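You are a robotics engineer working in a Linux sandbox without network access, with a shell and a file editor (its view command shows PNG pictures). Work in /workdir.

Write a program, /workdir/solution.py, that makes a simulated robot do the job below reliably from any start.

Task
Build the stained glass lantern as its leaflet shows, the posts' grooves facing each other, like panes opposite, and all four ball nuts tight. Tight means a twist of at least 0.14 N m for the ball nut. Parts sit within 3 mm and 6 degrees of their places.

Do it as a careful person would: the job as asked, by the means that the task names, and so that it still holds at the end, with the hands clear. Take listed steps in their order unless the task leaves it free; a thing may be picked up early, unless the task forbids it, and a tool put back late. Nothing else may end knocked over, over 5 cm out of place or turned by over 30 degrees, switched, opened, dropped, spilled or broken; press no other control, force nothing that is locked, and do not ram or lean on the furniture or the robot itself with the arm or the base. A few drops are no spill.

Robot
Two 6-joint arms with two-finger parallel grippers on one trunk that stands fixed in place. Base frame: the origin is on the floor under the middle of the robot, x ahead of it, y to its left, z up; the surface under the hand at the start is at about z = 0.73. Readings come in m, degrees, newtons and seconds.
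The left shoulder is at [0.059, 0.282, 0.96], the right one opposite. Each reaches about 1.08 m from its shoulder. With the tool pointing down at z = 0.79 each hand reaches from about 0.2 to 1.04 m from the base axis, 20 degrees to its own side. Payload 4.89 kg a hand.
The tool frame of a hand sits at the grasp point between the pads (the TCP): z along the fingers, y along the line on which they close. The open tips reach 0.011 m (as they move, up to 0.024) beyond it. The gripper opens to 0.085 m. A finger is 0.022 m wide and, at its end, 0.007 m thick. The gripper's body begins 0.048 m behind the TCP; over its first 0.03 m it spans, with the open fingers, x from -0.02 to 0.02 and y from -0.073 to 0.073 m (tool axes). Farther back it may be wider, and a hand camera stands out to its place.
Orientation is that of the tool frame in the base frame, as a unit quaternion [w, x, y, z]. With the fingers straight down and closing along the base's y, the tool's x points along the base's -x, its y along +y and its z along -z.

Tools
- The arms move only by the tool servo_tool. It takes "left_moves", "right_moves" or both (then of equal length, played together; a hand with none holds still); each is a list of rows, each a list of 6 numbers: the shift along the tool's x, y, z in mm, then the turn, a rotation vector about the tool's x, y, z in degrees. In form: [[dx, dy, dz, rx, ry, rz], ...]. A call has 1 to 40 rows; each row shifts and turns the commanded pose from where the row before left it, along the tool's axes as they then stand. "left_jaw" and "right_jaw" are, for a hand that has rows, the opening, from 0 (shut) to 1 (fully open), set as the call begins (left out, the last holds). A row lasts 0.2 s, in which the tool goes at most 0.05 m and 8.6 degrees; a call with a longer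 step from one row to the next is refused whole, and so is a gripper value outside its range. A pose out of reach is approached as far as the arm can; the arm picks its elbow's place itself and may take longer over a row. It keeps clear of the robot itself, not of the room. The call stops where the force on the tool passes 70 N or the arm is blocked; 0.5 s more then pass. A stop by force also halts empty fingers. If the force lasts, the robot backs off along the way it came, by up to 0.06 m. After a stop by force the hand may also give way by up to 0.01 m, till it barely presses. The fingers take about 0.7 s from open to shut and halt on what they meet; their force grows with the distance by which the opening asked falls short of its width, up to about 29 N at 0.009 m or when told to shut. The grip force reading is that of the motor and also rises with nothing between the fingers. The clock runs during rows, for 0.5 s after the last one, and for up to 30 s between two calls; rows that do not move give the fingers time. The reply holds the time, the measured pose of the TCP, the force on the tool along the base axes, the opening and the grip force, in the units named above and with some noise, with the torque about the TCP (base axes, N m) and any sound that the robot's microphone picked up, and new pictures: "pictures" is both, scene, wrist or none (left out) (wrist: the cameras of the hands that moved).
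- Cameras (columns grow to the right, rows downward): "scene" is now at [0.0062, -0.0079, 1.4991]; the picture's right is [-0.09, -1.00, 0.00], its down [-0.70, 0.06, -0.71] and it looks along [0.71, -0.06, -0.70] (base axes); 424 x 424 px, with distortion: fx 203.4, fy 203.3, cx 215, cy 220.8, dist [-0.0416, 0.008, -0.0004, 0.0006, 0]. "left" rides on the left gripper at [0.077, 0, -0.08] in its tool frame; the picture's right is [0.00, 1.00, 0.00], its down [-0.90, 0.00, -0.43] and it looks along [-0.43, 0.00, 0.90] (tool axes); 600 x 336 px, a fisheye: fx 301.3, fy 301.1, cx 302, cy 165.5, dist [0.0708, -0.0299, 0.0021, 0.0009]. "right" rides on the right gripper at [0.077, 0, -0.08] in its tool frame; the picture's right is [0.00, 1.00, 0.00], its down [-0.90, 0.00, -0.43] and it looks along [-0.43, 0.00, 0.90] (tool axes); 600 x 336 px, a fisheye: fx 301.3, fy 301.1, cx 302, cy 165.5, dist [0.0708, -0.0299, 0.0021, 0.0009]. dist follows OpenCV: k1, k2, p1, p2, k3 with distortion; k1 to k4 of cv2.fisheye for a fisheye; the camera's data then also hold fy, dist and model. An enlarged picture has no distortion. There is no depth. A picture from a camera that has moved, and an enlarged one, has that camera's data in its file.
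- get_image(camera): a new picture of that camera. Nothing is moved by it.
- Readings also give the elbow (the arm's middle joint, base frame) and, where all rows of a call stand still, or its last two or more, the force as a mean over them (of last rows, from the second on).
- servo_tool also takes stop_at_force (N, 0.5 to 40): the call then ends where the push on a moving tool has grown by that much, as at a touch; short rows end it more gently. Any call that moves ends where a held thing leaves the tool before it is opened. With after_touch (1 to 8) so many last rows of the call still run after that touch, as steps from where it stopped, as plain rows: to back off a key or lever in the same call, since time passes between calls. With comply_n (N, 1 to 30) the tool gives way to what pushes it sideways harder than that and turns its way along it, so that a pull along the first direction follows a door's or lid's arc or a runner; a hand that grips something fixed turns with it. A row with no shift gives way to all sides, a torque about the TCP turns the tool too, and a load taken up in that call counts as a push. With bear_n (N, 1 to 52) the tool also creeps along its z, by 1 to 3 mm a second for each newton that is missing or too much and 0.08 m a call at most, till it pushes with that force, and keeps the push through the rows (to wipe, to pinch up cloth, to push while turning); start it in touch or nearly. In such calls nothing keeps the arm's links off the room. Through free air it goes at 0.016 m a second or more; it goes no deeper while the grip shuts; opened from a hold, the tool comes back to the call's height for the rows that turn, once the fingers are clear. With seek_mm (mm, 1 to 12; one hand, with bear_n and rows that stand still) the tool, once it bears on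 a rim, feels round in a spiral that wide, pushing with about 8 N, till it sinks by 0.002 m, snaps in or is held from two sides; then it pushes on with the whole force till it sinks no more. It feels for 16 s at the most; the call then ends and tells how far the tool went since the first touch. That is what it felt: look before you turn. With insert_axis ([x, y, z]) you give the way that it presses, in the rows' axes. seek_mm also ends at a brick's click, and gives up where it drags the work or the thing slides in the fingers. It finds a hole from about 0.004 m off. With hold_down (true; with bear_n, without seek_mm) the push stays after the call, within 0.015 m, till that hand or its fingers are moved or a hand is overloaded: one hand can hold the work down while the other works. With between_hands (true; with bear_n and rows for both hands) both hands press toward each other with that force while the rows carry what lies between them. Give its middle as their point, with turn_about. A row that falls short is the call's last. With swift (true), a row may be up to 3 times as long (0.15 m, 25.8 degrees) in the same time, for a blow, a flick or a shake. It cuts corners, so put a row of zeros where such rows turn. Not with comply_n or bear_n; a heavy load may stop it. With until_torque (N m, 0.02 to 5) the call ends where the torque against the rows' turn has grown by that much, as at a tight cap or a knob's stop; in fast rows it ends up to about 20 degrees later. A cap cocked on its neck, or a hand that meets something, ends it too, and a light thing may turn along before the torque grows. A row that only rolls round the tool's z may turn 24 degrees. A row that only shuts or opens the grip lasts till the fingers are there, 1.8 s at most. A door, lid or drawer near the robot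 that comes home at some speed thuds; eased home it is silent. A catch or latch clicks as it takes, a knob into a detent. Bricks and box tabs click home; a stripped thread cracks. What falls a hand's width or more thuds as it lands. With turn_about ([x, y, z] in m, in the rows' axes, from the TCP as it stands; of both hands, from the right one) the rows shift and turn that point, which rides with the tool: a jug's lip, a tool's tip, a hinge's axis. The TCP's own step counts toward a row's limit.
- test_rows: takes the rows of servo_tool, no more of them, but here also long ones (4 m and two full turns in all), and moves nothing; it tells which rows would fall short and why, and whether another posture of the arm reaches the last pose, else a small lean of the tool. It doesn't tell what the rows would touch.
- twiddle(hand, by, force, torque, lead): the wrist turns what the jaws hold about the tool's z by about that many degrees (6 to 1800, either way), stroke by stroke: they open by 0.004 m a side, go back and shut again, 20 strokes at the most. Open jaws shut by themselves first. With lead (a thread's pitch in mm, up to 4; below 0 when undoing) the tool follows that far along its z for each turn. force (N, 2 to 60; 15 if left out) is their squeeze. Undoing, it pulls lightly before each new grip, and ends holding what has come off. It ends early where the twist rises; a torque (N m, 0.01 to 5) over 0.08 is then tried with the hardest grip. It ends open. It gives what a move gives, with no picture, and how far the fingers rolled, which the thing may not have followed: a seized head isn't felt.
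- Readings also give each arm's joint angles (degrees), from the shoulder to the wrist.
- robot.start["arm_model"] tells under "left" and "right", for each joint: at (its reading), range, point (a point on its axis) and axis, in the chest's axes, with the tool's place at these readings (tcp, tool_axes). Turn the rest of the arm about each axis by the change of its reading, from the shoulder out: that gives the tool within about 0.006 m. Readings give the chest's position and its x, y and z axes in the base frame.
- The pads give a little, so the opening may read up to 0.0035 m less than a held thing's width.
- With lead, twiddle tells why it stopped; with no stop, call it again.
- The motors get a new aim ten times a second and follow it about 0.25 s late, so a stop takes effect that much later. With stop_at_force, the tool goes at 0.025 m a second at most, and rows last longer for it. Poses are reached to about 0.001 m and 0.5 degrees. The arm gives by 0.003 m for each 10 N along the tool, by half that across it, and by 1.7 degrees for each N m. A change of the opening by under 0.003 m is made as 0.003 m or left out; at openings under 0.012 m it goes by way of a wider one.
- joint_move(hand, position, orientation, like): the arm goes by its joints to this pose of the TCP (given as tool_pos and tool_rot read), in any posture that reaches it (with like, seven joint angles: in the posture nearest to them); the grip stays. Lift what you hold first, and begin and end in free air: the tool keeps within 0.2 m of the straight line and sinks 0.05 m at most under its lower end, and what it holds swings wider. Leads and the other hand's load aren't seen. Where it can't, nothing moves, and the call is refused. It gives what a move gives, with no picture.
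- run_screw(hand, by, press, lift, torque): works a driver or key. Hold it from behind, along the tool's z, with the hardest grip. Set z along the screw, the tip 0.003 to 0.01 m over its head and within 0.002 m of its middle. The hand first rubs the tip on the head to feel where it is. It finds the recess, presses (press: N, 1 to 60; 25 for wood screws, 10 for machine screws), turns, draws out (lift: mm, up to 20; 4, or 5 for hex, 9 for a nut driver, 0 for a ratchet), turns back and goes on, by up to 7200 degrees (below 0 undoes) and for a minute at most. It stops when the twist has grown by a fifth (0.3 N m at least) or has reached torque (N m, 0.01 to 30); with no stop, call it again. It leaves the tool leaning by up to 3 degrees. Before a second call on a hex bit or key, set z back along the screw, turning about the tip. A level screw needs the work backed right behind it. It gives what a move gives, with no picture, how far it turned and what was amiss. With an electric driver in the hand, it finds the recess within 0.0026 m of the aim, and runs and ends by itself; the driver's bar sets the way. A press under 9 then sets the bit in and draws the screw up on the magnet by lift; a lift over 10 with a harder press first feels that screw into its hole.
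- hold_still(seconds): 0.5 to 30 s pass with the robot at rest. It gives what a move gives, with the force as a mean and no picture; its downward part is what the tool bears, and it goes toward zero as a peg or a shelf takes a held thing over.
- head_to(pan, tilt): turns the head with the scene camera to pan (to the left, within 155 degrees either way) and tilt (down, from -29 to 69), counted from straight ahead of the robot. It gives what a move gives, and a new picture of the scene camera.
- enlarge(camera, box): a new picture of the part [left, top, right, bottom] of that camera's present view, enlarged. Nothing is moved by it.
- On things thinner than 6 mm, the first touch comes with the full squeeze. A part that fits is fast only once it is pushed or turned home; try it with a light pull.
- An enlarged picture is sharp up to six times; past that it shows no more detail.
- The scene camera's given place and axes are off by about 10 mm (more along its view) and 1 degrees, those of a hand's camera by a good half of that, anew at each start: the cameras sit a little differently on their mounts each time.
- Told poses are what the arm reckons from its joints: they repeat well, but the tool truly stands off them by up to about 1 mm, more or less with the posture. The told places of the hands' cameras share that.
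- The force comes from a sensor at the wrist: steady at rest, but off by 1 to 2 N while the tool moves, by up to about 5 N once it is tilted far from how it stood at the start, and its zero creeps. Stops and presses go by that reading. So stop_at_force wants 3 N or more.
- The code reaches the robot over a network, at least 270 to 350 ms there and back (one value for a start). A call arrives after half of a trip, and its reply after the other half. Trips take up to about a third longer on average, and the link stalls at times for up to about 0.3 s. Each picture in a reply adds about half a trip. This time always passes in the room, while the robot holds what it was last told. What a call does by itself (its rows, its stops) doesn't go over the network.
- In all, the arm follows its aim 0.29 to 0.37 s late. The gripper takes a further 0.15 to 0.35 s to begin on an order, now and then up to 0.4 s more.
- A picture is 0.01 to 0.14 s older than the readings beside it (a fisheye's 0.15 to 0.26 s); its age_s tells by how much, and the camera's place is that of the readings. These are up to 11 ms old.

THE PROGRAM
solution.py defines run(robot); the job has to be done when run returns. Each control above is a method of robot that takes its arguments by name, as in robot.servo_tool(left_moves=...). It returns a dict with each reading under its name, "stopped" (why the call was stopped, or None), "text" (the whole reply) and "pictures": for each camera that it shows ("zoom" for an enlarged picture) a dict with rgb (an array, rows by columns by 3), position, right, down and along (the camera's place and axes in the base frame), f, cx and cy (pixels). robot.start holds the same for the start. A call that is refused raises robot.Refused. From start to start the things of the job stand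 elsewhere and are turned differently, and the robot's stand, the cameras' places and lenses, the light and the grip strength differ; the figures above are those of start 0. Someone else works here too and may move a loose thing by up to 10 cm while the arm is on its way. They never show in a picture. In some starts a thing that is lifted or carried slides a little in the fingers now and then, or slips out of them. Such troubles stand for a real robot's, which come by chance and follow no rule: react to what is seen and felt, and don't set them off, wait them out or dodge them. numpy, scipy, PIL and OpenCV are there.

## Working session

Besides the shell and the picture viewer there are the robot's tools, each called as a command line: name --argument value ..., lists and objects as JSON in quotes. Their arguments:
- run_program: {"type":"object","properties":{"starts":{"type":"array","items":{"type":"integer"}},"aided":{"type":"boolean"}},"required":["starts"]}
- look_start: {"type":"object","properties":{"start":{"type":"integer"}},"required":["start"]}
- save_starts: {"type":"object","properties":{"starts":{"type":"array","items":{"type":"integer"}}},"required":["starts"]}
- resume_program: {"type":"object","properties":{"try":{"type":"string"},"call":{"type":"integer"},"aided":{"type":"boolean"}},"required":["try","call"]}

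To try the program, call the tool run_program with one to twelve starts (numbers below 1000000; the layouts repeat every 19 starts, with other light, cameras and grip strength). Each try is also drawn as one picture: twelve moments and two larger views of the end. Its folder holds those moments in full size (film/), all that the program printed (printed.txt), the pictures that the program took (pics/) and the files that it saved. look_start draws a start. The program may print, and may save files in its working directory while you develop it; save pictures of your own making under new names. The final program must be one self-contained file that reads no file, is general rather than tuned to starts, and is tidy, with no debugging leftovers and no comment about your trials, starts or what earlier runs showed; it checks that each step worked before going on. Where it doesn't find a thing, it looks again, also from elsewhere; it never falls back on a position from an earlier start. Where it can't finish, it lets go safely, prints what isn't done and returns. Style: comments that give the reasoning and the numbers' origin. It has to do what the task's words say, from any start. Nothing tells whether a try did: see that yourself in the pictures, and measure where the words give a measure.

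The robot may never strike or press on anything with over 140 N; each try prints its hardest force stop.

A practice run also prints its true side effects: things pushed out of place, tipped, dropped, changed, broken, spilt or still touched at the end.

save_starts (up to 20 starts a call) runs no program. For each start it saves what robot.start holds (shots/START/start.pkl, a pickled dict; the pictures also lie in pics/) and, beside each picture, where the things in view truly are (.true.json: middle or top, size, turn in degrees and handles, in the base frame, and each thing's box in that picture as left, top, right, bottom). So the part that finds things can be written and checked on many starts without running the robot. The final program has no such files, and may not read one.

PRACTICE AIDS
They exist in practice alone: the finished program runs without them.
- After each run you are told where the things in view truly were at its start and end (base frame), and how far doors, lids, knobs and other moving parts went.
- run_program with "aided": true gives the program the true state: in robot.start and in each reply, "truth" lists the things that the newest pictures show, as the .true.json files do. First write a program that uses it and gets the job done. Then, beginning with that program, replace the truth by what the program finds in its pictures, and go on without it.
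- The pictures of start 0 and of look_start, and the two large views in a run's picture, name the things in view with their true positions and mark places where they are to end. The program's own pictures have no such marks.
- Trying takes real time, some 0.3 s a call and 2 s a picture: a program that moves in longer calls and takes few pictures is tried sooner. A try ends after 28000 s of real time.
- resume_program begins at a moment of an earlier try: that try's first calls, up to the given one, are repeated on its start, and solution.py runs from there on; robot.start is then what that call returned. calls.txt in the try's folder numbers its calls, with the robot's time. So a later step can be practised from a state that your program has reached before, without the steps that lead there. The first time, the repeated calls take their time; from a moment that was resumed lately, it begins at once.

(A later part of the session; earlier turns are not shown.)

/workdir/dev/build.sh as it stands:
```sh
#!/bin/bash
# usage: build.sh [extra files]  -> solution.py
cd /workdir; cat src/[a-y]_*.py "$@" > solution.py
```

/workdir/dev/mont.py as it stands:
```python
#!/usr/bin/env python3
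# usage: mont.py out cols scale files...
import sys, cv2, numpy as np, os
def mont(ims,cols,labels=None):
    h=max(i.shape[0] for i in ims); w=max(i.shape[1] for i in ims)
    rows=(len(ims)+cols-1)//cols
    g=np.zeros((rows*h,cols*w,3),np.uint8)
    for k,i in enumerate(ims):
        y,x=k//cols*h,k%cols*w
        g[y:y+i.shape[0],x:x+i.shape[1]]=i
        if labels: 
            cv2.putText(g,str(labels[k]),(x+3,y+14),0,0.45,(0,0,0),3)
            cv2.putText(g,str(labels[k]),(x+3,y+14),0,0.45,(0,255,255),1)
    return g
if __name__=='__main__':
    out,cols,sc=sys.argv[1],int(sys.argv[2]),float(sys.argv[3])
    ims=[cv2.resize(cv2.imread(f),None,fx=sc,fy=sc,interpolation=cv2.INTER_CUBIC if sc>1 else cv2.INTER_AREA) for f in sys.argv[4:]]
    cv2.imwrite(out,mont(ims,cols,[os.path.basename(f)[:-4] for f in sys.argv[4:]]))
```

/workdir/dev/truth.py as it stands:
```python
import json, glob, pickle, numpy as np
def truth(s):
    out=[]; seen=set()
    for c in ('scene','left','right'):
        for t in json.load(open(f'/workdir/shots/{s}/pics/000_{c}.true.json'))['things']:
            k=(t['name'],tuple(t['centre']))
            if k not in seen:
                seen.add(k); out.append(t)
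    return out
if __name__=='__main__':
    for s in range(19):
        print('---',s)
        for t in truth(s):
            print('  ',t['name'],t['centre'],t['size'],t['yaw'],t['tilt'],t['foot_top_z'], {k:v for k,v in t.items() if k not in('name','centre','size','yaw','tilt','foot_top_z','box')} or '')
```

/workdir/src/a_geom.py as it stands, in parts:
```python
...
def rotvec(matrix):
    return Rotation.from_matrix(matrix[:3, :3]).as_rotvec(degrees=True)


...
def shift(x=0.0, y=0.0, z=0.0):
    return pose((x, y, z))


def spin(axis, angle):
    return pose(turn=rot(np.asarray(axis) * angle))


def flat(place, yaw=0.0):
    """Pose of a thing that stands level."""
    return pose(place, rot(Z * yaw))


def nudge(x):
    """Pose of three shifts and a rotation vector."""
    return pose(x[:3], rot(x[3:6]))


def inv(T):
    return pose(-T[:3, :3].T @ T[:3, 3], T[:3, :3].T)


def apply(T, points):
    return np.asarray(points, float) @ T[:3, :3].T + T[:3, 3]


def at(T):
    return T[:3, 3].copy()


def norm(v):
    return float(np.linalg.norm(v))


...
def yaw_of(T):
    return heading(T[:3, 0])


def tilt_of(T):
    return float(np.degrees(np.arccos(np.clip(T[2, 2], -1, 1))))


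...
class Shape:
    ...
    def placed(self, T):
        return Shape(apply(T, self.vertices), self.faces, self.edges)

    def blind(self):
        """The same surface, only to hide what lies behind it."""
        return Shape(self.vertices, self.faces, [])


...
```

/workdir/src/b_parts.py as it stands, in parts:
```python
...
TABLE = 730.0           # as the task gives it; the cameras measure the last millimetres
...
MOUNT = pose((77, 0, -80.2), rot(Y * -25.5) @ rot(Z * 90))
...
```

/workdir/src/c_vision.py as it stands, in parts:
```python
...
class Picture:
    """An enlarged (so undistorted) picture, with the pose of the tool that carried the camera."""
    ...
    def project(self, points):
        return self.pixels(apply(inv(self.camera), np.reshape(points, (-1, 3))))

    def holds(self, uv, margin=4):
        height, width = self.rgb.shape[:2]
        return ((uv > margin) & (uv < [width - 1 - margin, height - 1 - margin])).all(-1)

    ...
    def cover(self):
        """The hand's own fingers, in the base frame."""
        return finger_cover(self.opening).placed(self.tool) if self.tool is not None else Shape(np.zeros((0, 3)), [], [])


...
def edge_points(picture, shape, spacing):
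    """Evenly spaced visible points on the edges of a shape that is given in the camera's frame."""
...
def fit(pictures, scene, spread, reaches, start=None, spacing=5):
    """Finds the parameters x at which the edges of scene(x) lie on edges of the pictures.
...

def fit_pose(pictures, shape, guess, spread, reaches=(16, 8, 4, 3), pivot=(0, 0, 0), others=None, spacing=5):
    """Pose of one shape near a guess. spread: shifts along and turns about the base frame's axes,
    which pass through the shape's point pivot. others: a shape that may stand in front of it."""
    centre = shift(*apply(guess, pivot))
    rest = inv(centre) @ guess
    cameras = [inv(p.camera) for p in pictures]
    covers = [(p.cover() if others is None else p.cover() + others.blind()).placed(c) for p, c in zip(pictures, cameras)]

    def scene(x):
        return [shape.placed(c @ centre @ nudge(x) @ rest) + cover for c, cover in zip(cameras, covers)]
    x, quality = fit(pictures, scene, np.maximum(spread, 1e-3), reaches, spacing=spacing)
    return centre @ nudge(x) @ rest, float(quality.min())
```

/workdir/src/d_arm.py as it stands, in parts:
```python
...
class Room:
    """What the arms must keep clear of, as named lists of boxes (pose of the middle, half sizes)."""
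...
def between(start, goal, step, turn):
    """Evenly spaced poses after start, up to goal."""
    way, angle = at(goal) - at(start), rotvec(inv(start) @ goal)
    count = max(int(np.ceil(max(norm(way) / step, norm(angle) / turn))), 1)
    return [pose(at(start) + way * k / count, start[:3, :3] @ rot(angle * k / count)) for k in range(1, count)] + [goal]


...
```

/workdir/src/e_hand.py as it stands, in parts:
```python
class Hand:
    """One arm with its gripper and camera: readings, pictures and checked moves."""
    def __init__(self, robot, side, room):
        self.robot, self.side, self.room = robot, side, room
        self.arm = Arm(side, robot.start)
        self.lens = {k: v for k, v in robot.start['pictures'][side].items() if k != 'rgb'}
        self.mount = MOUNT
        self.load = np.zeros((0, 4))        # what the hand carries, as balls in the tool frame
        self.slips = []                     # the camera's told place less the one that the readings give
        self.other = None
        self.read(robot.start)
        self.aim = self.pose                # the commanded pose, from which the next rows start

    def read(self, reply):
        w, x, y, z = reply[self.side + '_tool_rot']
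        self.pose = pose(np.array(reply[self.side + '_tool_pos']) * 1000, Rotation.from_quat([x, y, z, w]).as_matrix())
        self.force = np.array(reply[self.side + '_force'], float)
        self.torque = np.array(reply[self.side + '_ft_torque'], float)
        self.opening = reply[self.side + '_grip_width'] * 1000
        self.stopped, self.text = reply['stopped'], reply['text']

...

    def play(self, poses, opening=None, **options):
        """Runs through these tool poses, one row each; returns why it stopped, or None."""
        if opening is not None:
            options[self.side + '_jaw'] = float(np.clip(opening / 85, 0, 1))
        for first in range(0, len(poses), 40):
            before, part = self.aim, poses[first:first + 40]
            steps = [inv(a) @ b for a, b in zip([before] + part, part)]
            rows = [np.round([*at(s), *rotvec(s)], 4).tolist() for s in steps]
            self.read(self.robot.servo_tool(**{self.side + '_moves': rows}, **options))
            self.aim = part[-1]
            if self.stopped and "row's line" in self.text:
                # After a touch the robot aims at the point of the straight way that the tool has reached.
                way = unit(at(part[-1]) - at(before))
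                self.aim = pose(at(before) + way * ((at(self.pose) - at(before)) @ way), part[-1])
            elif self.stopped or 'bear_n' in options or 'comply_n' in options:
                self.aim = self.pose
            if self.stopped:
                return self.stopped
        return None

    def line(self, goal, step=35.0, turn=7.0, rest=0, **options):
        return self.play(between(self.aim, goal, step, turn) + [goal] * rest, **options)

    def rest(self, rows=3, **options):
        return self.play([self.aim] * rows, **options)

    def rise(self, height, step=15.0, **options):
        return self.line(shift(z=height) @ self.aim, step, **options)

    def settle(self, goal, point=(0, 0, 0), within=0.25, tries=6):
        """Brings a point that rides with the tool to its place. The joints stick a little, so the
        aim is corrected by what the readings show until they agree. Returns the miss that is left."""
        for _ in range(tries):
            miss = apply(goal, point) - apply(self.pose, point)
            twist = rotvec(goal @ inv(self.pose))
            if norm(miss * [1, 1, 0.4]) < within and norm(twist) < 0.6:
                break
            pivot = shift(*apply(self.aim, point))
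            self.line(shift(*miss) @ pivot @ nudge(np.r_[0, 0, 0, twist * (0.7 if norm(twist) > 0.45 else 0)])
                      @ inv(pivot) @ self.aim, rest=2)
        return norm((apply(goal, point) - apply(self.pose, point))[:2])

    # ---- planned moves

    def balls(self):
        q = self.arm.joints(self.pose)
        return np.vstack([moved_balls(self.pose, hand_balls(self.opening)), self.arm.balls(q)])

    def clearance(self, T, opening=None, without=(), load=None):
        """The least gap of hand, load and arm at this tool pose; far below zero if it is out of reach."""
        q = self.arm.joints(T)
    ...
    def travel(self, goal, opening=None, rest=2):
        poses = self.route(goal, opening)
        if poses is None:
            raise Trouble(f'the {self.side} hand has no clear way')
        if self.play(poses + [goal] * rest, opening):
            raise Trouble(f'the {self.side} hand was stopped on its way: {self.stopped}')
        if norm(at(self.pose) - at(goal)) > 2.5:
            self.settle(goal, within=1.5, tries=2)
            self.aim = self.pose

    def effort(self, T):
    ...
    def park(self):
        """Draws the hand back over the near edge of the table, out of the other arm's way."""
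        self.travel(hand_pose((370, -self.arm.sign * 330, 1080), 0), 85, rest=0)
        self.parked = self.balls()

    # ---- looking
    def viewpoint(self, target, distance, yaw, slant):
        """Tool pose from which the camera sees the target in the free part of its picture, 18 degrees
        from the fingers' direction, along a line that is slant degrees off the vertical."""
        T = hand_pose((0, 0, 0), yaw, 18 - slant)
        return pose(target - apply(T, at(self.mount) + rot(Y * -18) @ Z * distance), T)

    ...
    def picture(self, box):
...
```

run_program --starts '[0]'

```text
start 0: the program ran to its end; ended at 362 s after 163 calls; force stops 0; side effects: none; picture: runs/007_start0/film.png
truly, at the start (base frame, m): lantern base middle [0.717, -0.031, 0.805], turned -94.0 degrees; candle dish middle [0.539, -0.066, 0.736], turned 128.0 degrees; tea light middle [0.866, 0.027, 0.738], turned -75.0 degrees; grooved corner post middle [0.602, 0.22, 0.795], turned -177.0 degrees; grooved corner post middle [0.604, 0.176, 0.795], turned 93.0 degrees; grooved corner post middle [0.607, 0.132, 0.795], turned -87.0 degrees; grooved corner post middle [0.609, 0.088, 0.795], turned 93.0 degrees; tulip pane middle [0.732, 0.229, 0.794], turned -177.0 degrees; diamond pane middle [0.739, 0.097, 0.794], turned -177.0 degrees; tulip pane middle [0.734, 0.185, 0.794], turned -177.0 degrees; diamond pane middle [0.736, 0.141, 0.794], turned -177.0 degrees; top frame middle [0.84, -0.194, 0.756], turned 87.0 degrees; lantern roof middle [0.698, -0.445, 0.756], turned -158.0 degrees; ball nut middle [0.623, -0.256, 0.74], turned 161.0 degrees; ball nut middle [0.921, -0.243, 0.74], turned -114.0 degrees; ball nut middle [0.921, -0.089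, 0.74], turned -9.0 degrees
truly, at the end (base frame, m): lantern base middle [0.717, -0.031, 0.805], turned -94.0 degrees; candle dish middle [0.539, -0.066, 0.736], turned 128.0 degrees; tea light middle [0.866, 0.027, 0.738], turned -75.0 degrees; grooved corner post middle [0.602, 0.22, 0.795], turned -177.0 degrees; grooved corner post middle [0.604, 0.176, 0.795], turned 93.0 degrees; grooved corner post middle [0.607, 0.132, 0.795], turned -87.0 degrees; grooved corner post middle [0.609, 0.088, 0.795], turned 93.0 degrees; tulip pane middle [0.732, 0.229, 0.794], turned -177.0 degrees; diamond pane middle [0.739, 0.097, 0.794], turned -177.0 degrees; tulip pane middle [0.734, 0.185, 0.794], turned -177.0 degrees; diamond pane middle [0.736, 0.141, 0.794], turned -177.0 degrees; top frame middle [0.84, -0.194, 0.756], turned 87.0 degrees; lantern roof middle [0.698, -0.445, 0.756], turned -158.0 degrees; ball nut middle [0.623, -0.256, 0.74], turned 161.0 degrees; ball nut middle [0.921, -0.243, 0.74], turned -114.0 degrees; ball nut middle [0.921, -0.089, 0.74], turned -9.0 degrees
.0) (0.53 0.43 0.2) [-0.14  0.08  0.27]
B (-0.00 0.35 -0.4) (0.30 -0.55 0.3) (-0.70 -0.75 0.1) (0.10 0.35 0.2) (0.40 -0.35 -0.7) | (0.40 -0.05 -0.2) (0.50 -0.15 -0.3) (0.40 -0.05 -0.4) [-0.14  0.08  0.27]
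C (-0.28 -1.07 -0.3) (0.42 0.43 0.3) (0.02 0.13 -0.1) (-0.08 -0.07 0.1) (-0.08 -0.07 0.0) | (0.02 -0.17 -0.3) (-0.28 -0.07 0.1) (0.02 -0.07 0.3) [-0.14  0.08  0.27]
C (-0.35 -1.20 -0.2) (-0.45 0.30 -0.3) (0.55 -0.50 0.0) (-0.35 0.30 0.6) (0.35 0.00 -0.1) | (0.55 -0.10 -0.2) (0.45 0.10 -0.2) (0.55 0.10 -0.3) [-0.14  0.08  0.16]
A (0.30 -1.18 -0.5) (-0.70 0.02 -0.4) (0.30 -0.18 0.4) (0.40 -0.08 -0.5) (-0.80 0.02 0.8) | (-0.70 -0.08 0.4) (-0.60 0.12 0.6) (-0.80 0.02 1.1) [-0.26  0.02 -0.1 ]
A (-0.10 -1.12 -0.6) (-0.10 -0.42 0.3) (-0.10 -0.42 0.3) (-0.30 0.78 -0.7) (0.90 -0.32 0.2) | (0.90 -0.22 0.2) (0.90 -0.32 0.2) (1.00 -0.12 0.6) [-0.26  0.02 -0.1 ]
B (0.23 -1.41 -0.8) (-0.47 -0.11 0.5) (0.43 -0.41 0.0) (0.03 0.09 0.1) (-0.07 -0.01 0.1) | (0.03 0.29 -0.1) (-0.17 0.09 0.1) (-0.07 -0.01 -0.1) [-0.26  0.02 -0.1 ]
B (0.12 -2.03 -0.8) (-0.78 -0.03 0.6) (0.42 -0.33 -0.3) (-0.28 -0.13 0.0) (0.02 -0.13 -0.3) | (0.02 -0.13 -0.2) (0.22 -0.03 0.2) (0.22 0.07 0.1) [-0.26  0.02 -0.1 ]
C (0.34 -2.39 -0.5) (-0.36 -0.09 -0.2) (0.14 0.11 -0.2) (0.14 0.11 0.5) (-0.36 -0.19 -0.4) | (-0.26 -0.59 -0.3) (-0.16 -0.39 0.4) (-0.16 -0.29 0.5) [-0.26  0.02 -0.1 ]
C (0.30 -3.23 -0.4) (-0.50 0.57 0.5) (-0.00 -0.23 -0.6) (0.20 -0.13 -0.1) (-0.80 -0.13 -0.1) | (0.10 -0.03 0.1) (0.10 -0.23 0.5) (-0.20 -0.23 0.6) [-0.26  0.02 -0.1 ]
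A (-0.65 -3.00 0.8) (0.85 -0.10 -0.4) (-0.45 -0.00 -0.3) (0.35 -0.00 0.3) (0.35 0.10 0.3) | (0.45 0.10 0.1) (0.45 0.10 0.4) (0.65 -0.10 0.5) [-0.01  0.16  0.23]
A (0.44 -3.14 0.9) (-0.26 0.06 -0.2) (-0.26 0.06 -0.2) (0.84 -0.04 -0.2) (-0.16 0.06 -0.1) | (-0.36 0.16 0.1) (-0.26 0.16 0.1) (-0.26 -0.04 0.4) [-0.09  0.07  0.23]
B (0.42 -2.87 0.7) (0.12 -0.37 0.3) (-0.48 0.03 -0.5) (-0.18 0.23 -0.1) (0.22 0.13 -0.1) | (0.22 -0.07 0.2) (0.12 -0.17 0.6) (0.12 0.03 0.6) [-0.09  0.07  0.23]
B (-0.55 -2.87 0.7) (0.05 0.13 0.1) (0.15 -0.17 0.3) (-0.15 0.03 -0.5) (-0.15 0.43 -0.2) | (0.05 0.13 0.1) (0.05 0.33 0.0) (-0.15 0.33 0.4) [-0.09  0.07  0.23]
C (-0.68 -2.71 0.5) (-0.08 -0.31 0.3) (-0.18 0.29 0.2) (-0.38 -0.61 0.0) (0.72 0.59 -0.3) | (0.82 0.49 -0.3) (0.62 0.49 -0.1) (0.42 0.69 -0.6) [-0.09  0.07  0.23]
C (-0.58 -3.50 0.9) (-0.58 0.40 -0.7) (0.52 -0.30 0.1) (0.12 0.60 0.0) (-0.08 -0.60 0.4) | (0.12 -0.40 0.5) (-0.08 -0.40 1.1) (0.12 -0.30 0.2) [-0.09  0.07  0.23]
```

```bash
cd /workdir; python3 - <<'EOF'
p='/workdir/src/e_hand.py'; s=open(p).read()
a=s.index('    def play('); b=s.index('    # ---- planned moves')
s=s[:a]+'''    def play(self, poses, opening=None, **options):
        """Runs through these tool poses, one row each; returns why it stopped, or None.
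        Rows count from the commanded pose, which lies within a millimetre of the measured one."""
        if opening is not None:
            options[self.side + '_jaw'] = float(np.clip(opening / 85, 0, 1))
        steps = [inv(a) @ b for a, b in zip([self.pose] + poses, poses)]
        rows = [np.round([*at(s), *rotvec(s)], 4).tolist() for s in steps]
        for first in range(0, len(rows), 40):
            self.read(self.robot.servo_tool(**{self.side + '_moves': rows[first:first + 40]}, **options))
            if self.stopped:
                break
        return self.stopped

    def line(self, goal, step=35.0, turn=7.0, rest=0, **options):
        return self.play(between(self.pose, goal, step, turn) + [goal] * rest, **options)

    def rest(self, rows=3, **options):
        return self.play([self.pose] * rows, **options)

    def move(self, way, step=15.0, **options):
        return self.line(shift(*way) @ self.pose, step, **options)

    def settle(self, goal, point=(0, 0, 0), within=0.3, tries=10):
        """Brings a point that rides with the tool to its place; across the tool it counts most.
        The joints stick and then overshoot by some 0.3 mm, so small misses are corrected only in part."""
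        for _ in range(tries):
            miss, twist = apply(goal, point) - apply(self.pose, point), rotvec(goal @ inv(self.pose))
            if norm(miss @ goal[:3, :3] * [1, 1, 0.4]) < within and norm(twist) < 0.45:
                break
            pivot = shift(*apply(self.pose, point))
            step = np.r_[miss * max(0.55, 1 - 0.35 / max(norm(miss), 0.1)), twist * (0.8 if norm(twist) > 0.35 else 0)]
            if self.line(pivot @ nudge(step) @ inv(pivot) @ self.pose, 10, rest=2):
                break

'''+s[b:]
s=s.replace('''        self.aim = self.pose                # the commanded pose, from which the next rows start
''','''        self.parked = self.balls()
''')
s=s.replace('''        if norm(at(self.pose) - at(goal)) > 2.5:
            self.settle(goal, within=1.5, tries=2)
            self.aim = self.pose
''','')
s=s.replace('self.aim','self.pose')
open(p,'w').write(s)
p='/workdir/src/c_vision.py'; s=open(p).read()
a=s.index('def fit_pose')
s=s[:a]+'''def fit_pose(pictures, shape, guess, spread, reaches=(16, 8, 4, 3), axes=None, others=None, spacing=5):
    """Pose of one shape near a guess, and the share of its edges that the worst picture confirms.
    spread: shifts along and turns about the given axes. others: a shape that may stand in front."""
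    axes = shift(*at(guess)) if axes is None else axes
    rest = inv(axes) @ guess
    cameras = [inv(p.camera) for p in pictures]
    covers = [(p.cover() if others is None else p.cover() + others.blind()).placed(c) for p, c in zip(pictures, cameras)]

    def scene(x):
        return [shape.placed(c @ axes @ nudge(x) @ rest) + cover for c, cover in zip(cameras, covers)]
    x, quality = fit(pictures, scene, np.maximum(spread, 1e-3), reaches, spacing=spacing)
    return axes @ nudge(x) @ rest, float(quality.min())
'''
open(p,'w').write(s)
EOF
cat > dev/hook.py <<'EOF'


# ================================================================ development only
import pickle, os, time as _time
np.set_printoptions(precision=2, suppress=True, linewidth=170)
_N = [0]
def overlay(pic, shape):
    im = (255 * (pic.rgb[..., ::-1] / 255.) ** 0.75).astype(np.uint8).copy()
    uv = edge_points(pic, (shape + pic.cover()).placed(inv(pic.camera)), 5)[3]
    for u, v in uv: cv2.circle(im, (int(round(u * 8)), int(round(v * 8))), 6, (255, 0, 255), -1, cv2.LINE_AA, 3)
    return im
def show(tag, pictures, shape):
    os.makedirs('ov', exist_ok=True)
    for p in pictures:
        cv2.imwrite('ov/%03d_%s.jpg' % (_N[0], tag), overlay(p, shape), [cv2.IMWRITE_JPEG_QUALITY, 90]); _N[0] += 1
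def pp(T): return '%s yaw %.2f tilt %.2f' % (at(T), yaw_of(T), tilt_of(T))
def true_pose(t):
    T = flat(np.array(t['centre']) * 1000, t['yaw'])
    return T @ spin(Y, t['tilt']) @ shift(z=-t['size'][2] * 500)
EOF
python3 - <<'EOF'
import json
for s in (3,4,13,7):
    import sys; sys.path.insert(0,'/workdir/dev')
    from truth import truth
    for t in truth(s):
        if t['tilt'] not in (0,2,90): print(s,t)
EOF
sed -n 1,12p runs/007_start0/calls.txt; ls runs/007_start0 runs/004_start0/pics | head -20; ls runs/004_start0/pics | tail -5
```

```text
3 {'name': 'candle dish', 'centre': [0.721, -0.311, 0.742], 'size': [0.046, 0.046, 0.012], 'yaw': -134.0, 'tilt': 16, 'foot_top_z': [0.727, 0.757], 'box': [266, 198, 276, 207]}
3 {'name': 'tea light', 'centre': [0.813, -0.131, 0.745], 'size': [0.038, 0.038, 0.017], 'yaw': -114.0, 'tilt': 25, 'foot_top_z': [0.727, 0.763], 'box': [230, 187, 237, 194]}
3 {'name': 'ball nut', 'centre': [0.968, -0.364, 0.74], 'size': [0.02, 0.02, 0.024], 'yaw': -101.0, 'tilt': 88, 'foot_top_z': [0.726, 0.754]}
4 {'name': 'ball nut', 'centre': [0.576, -0.401, 0.739], 'size': [0.02, 0.02, 0.024], 'yaw': -46.0, 'tilt': 112, 'foot_top_z': [0.722, 0.757]}
13 {'name': 'ball nut', 'centre': [0.429, -0.339, 0.744], 'size': [0.02, 0.02, 0.024], 'yaw': -159.0, 'tilt': 68, 'foot_top_z': [0.73, 0.758]}
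7 {'name': 'candle dish', 'centre': [0.462, -0.368, 0.745], 'size': [0.046, 0.046, 0.012], 'yaw': 179.0, 'tilt': 25, 'foot_top_z': [0.729, 0.76], 'box': [258, 239, 266, 248]}
1 2.3 s servo_tool
2 4.3 s servo_tool
3 6.5 s servo_tool
4 8.1 s servo_tool
5 9.7 s servo_tool
6 11.3 s servo_tool
7 12.9 s servo_tool
8 14.7 s servo_tool
9 16.6 s servo_tool
10 18.4 s servo_tool
11 19.8 s servo_tool
12 22.0 s servo_tool
runs/004_start0/pics:
000_left.json
000_left.png
000_right.json
000_right.png
000_scene.json
000_scene.png
003_zoom.json
003_zoom.png
006_zoom.json
006_zoom.png
009_zoom.json
009_zoom.png
011_zoom.json
011_zoom.png
014_zoom.json
014_zoom.png
016_zoom.json
016_zoom.png
019_zoom.json
158_zoom.png
161_zoom.json
161_zoom.png
163_zoom.json
163_zoom.png
```

```bash
cd /workdir; cat > dev/t3.py <<'EOF'
def keep(p, **k):
    return dict(jpg=cv2.imencode('.png', p.rgb)[1], f=p.f, middle=p.middle, told=p.told, tool=p.tool, opening=p.opening, **k)
def run(robot):
    room=Room(); r=Hand(robot,'right',room); l=Hand(robot,'left',room); r.other,l.other=l,r
    L=[]
    l.park()
    for h,y in ((r,-290),(l,100)):
        for x,slant in ((930,25),(650,10),(370,0)):
            T=h.viewpoint(np.array([x,y,TABLE]),430/np.cos(np.radians(slant)),0,slant)
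            print(h.side,at(T),h.clearance(T))
            h.travel(T)
            for box in ([85,0,305,220],[295,0,515,220]): L.append(keep(h.picture(box),side=h.side))
        h.park()
    pickle.dump(L,open('log.pkl','wb'))
EOF
dev/build.sh dev/hook.py dev/t3.py
```

```text
(no output)
```

run_program --starts '[3,13]'

```text
start 3: the program ran to its end; ended at 33 s after 21 calls; force stops 0; side effects: none; picture: runs/008_start3/film.png
truly, at the start (base frame, m): lantern base middle [0.84, -0.022, 0.805], turned -94.0 degrees; candle dish middle [0.721, -0.311, 0.742], turned -134.0 degrees; tea light middle [0.813, -0.131, 0.745], turned -114.0 degrees; grooved corner post middle [0.722, 0.287, 0.795], turned 177.0 degrees; grooved corner post middle [0.719, 0.243, 0.795], turned 87.0 degrees; grooved corner post middle [0.717, 0.199, 0.795], turned -93.0 degrees; grooved corner post middle [0.714, 0.155, 0.795], turned 87.0 degrees; tulip pane middle [0.852, 0.282, 0.794], turned 177.0 degrees; diamond pane middle [0.844, 0.15, 0.794], turned 177.0 degrees; tulip pane middle [0.849, 0.238, 0.794], turned 177.0 degrees; diamond pane middle [0.847, 0.194, 0.794], turned 177.0 degrees; top frame middle [0.933, -0.207, 0.756], turned 90.0 degrees; lantern roof middle [0.758, -0.434, 0.756], turned 36.0 degrees; ball nut middle [0.954, -0.403, 0.74], turned -17.0 degrees; ball nut middle [0.968, -0.364, 0.74], turned -101.0 degrees; ball nut middle [0.949, -0.031, 0.74], turned 77.0 degrees
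truly, at the end (base frame, m): lantern base middle [0.84, -0.022, 0.805], turned -94.0 degrees; candle dish middle [0.721, -0.311, 0.742], turned -134.0 degrees; tea light middle [0.813, -0.131, 0.745], turned -114.0 degrees; grooved corner post middle [0.722, 0.287, 0.795], turned 177.0 degrees; grooved corner post middle [0.719, 0.243, 0.795], turned 87.0 degrees; grooved corner post middle [0.717, 0.199, 0.795], turned -93.0 degrees; grooved corner post middle [0.714, 0.155, 0.795], turned 87.0 degrees; tulip pane middle [0.852, 0.282, 0.794], turned 177.0 degrees; diamond pane middle [0.844, 0.15, 0.794], turned 177.0 degrees; tulip pane middle [0.849, 0.238, 0.794], turned 177.0 degrees; diamond pane middle [0.847, 0.194, 0.794], turned 177.0 degrees; top frame middle [0.933, -0.207, 0.756], turned 90.0 degrees; lantern roof middle [0.758, -0.434, 0.756], turned 36.0 degrees; ball nut middle [0.954, -0.403, 0.74], turned -17.0 degrees; ball nut middle [0.968, -0.364, 0.74], turned -101.0 degrees; ball nut middle [0.949, -0.031, 0.74], turned 77.0 degrees
right [ 815.69 -290.   1089.78] 60.159463748864
right [ 639.27 -290.   1069.86] 60.11658443818706
right [ 418.45 -290.   1059.93] 60.063732156558444
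left [ 815.69  100.   1089.78] 59.06451438378204
left [ 639.27  100.   1069.86] 61.559459384886196
left [ 418.45  100.   1059.93] 64.29589565004275

start 13: the program ran to its end; ended at 31 s after 21 calls; force stops 0; side effects: none; picture: runs/008_start13/film.png
truly, at the start (base frame, m): lantern base middle [0.433, -0.043, 0.805], turned 90.0 degrees; candle dish middle [0.292, -0.203, 0.736], turned 110.0 degrees; tea light middle [0.452, -0.445, 0.738], turned -119.0 degrees; grooved corner post middle [0.504, 0.241, 0.795], turned -171.0 degrees; grooved corner post middle [0.511, 0.198, 0.795], turned 99.0 degrees; grooved corner post middle [0.518, 0.154, 0.795], turned -81.0 degrees; grooved corner post middle [0.524, 0.111, 0.795], turned 99.0 degrees; tulip pane middle [0.633, 0.262, 0.794], turned -171.0 degrees; diamond pane middle [0.652, 0.132, 0.794], turned -171.0 degrees; tulip pane middle [0.639, 0.219, 0.794], turned -171.0 degrees; diamond pane middle [0.646, 0.175, 0.794], turned -171.0 degrees; top frame middle [0.633, -0.207, 0.756], turned 90.0 degrees; lantern roof middle [0.619, -0.022, 0.756], turned -179.0 degrees; ball nut middle [0.429, -0.339, 0.744], turned -159.0 degrees; ball nut middle [0.417, -0.204, 0.74], turned -114.0 degrees; ball nut middle [0.65, -0.383, 0.74], turned 166.0 degrees
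truly, at the end (base frame, m): lantern base middle [0.433, -0.043, 0.805], turned 90.0 degrees; candle dish middle [0.292, -0.203, 0.736], turned 110.0 degrees; tea light middle [0.452, -0.445, 0.738], turned -119.0 degrees; grooved corner post middle [0.504, 0.241, 0.795], turned -171.0 degrees; grooved corner post middle [0.511, 0.198, 0.795], turned 99.0 degrees; grooved corner post middle [0.518, 0.154, 0.795], turned -81.0 degrees; grooved corner post middle [0.524, 0.111, 0.795], turned 99.0 degrees; tulip pane middle [0.633, 0.262, 0.794], turned -171.0 degrees; diamond pane middle [0.652, 0.132, 0.794], turned -171.0 degrees; tulip pane middle [0.639, 0.219, 0.794], turned -171.0 degrees; diamond pane middle [0.646, 0.175, 0.794], turned -171.0 degrees; top frame middle [0.633, -0.207, 0.756], turned 90.0 degrees; lantern roof middle [0.619, -0.022, 0.756], turned -179.0 degrees; ball nut middle [0.429, -0.339, 0.744], turned -159.0 degrees; ball nut middle [0.417, -0.204, 0.74], turned -114.0 degrees; ball nut middle [0.65, -0.383, 0.74], turned 166.0 degrees
right [ 815.69 -290.   1089.78] 60.16129197599324
right [ 639.27 -290.   1069.86] 60.11410815625214
right [ 418.45 -290.   1059.93] 60.055931014285335
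left [ 815.69  100.   1089.78] 59.06264548606893
left [ 639.27  100.   1069.86] 61.56189102769753
left [ 418.45  100.   1059.93] 64.30274444804672
```

```bash
cd /workdir; cat > dev/load.py <<'EOF'
import glob,pickle,sys
for f in sorted(glob.glob('/workdir/src/[a-y]_*.py'))+['/workdir/dev/hook.py']: exec(compile(open(f).read(),f,'exec'))
sys.path.insert(0,'/workdir/dev')
from mont import mont
from truth import truth
def unkeep(d):
    T=d['told']
    p=Picture(dict(rgb=cv2.imdecode(d['jpg'],1),f=d['f'],cx=d['middle'][0],cy=d['middle'][1],position=T[:3,3]/1000,right=T[:3,0],down=T[:3,1],along=T[:3,2]),d['tool'],d['opening'],d.get('mount',MOUNT))
    p.meta=d; return p
def load(run): return [unkeep(d) for d in pickle.load(open(run+'/log.pkl','rb'))]
def bright(im): return (255*(im[...,::-1]/255.)**0.75).astype(np.uint8).copy()
EOF
cat > dev/v1.py <<'EOF'
exec(open('/workdir/dev/load.py').read())
ims=[]
for r in sys.argv[1:]:
    P=load(r); xs=np.arange(1250,150,-1.5); ys=np.arange(500,-750,-1.5)
    G=np.stack(np.meshgrid(xs,ys,indexing='ij'),-1); W=np.c_[G.reshape(-1,2),np.full(G.size//2,730)]
    out=np.zeros((len(xs),len(ys),3),np.uint8); best=np.full(out.shape[:2],1e9)
    for p in P:
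        uv=p.project(W); ok=p.holds(uv).reshape(best.shape); uv=uv.reshape(*best.shape,2).astype(np.float32)
        im=cv2.remap(p.rgb,uv[...,0],uv[...,1],cv2.INTER_LINEAR); d=np.linalg.norm(G-at(p.camera)[:2],axis=2)
        m=ok&(d<best); out[m]=im[m]; best[m]=d[m]
    ims.append(bright(out))
cv2.imwrite('/workdir/view/a.png',mont(ims,2))
EOF
python3 dev/v1.py runs/008_start3 runs/008_start13
```

```text
(no output)
```

View /workdir/view/a.png

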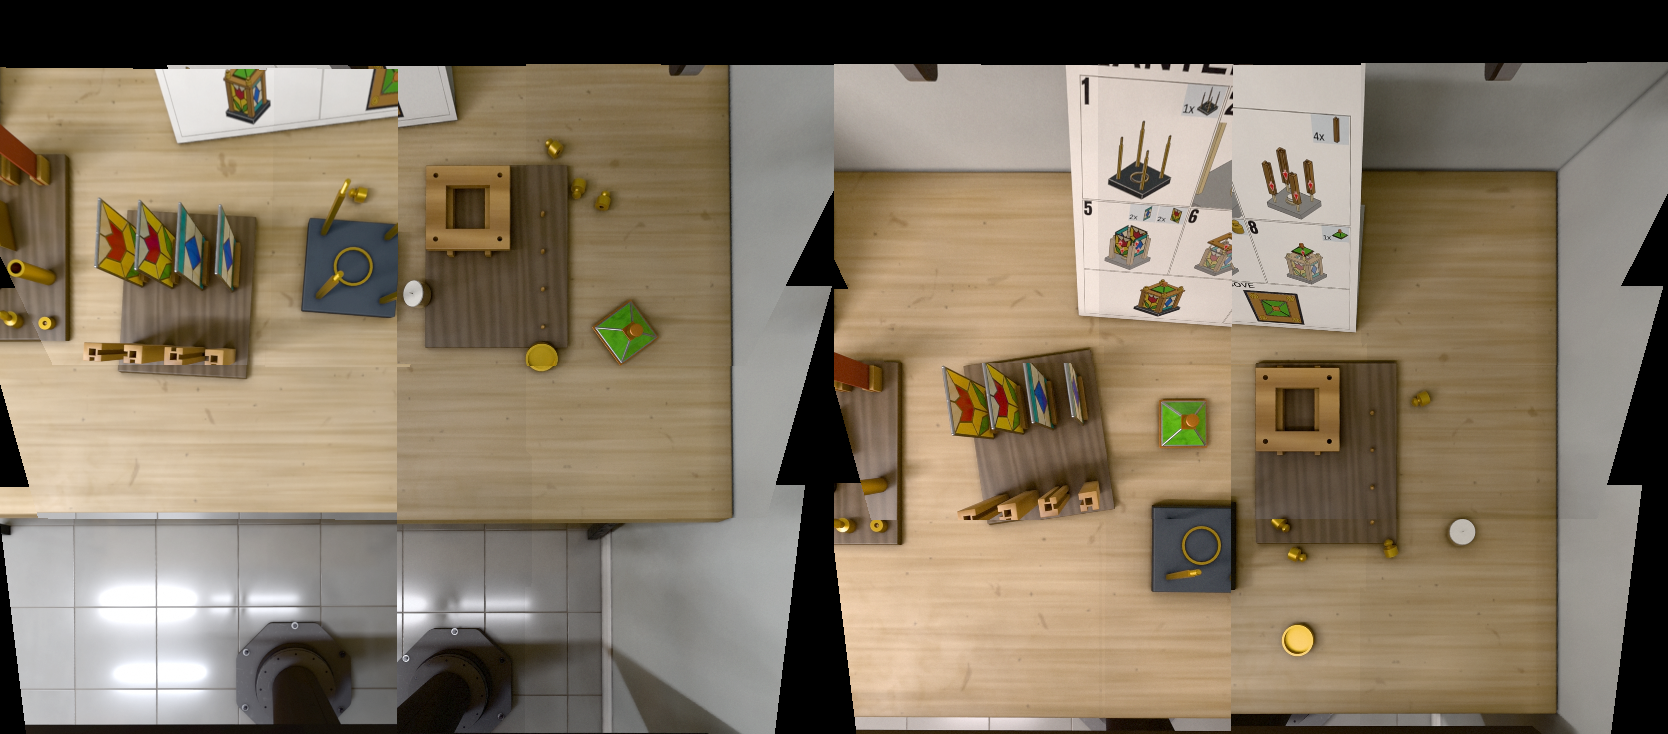

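```bash
cd /workdir; sed -i "/print(h.side/d" dev/t3.py; dev/build.sh dev/hook.py dev/t3.py
```

```text
(no output)
```

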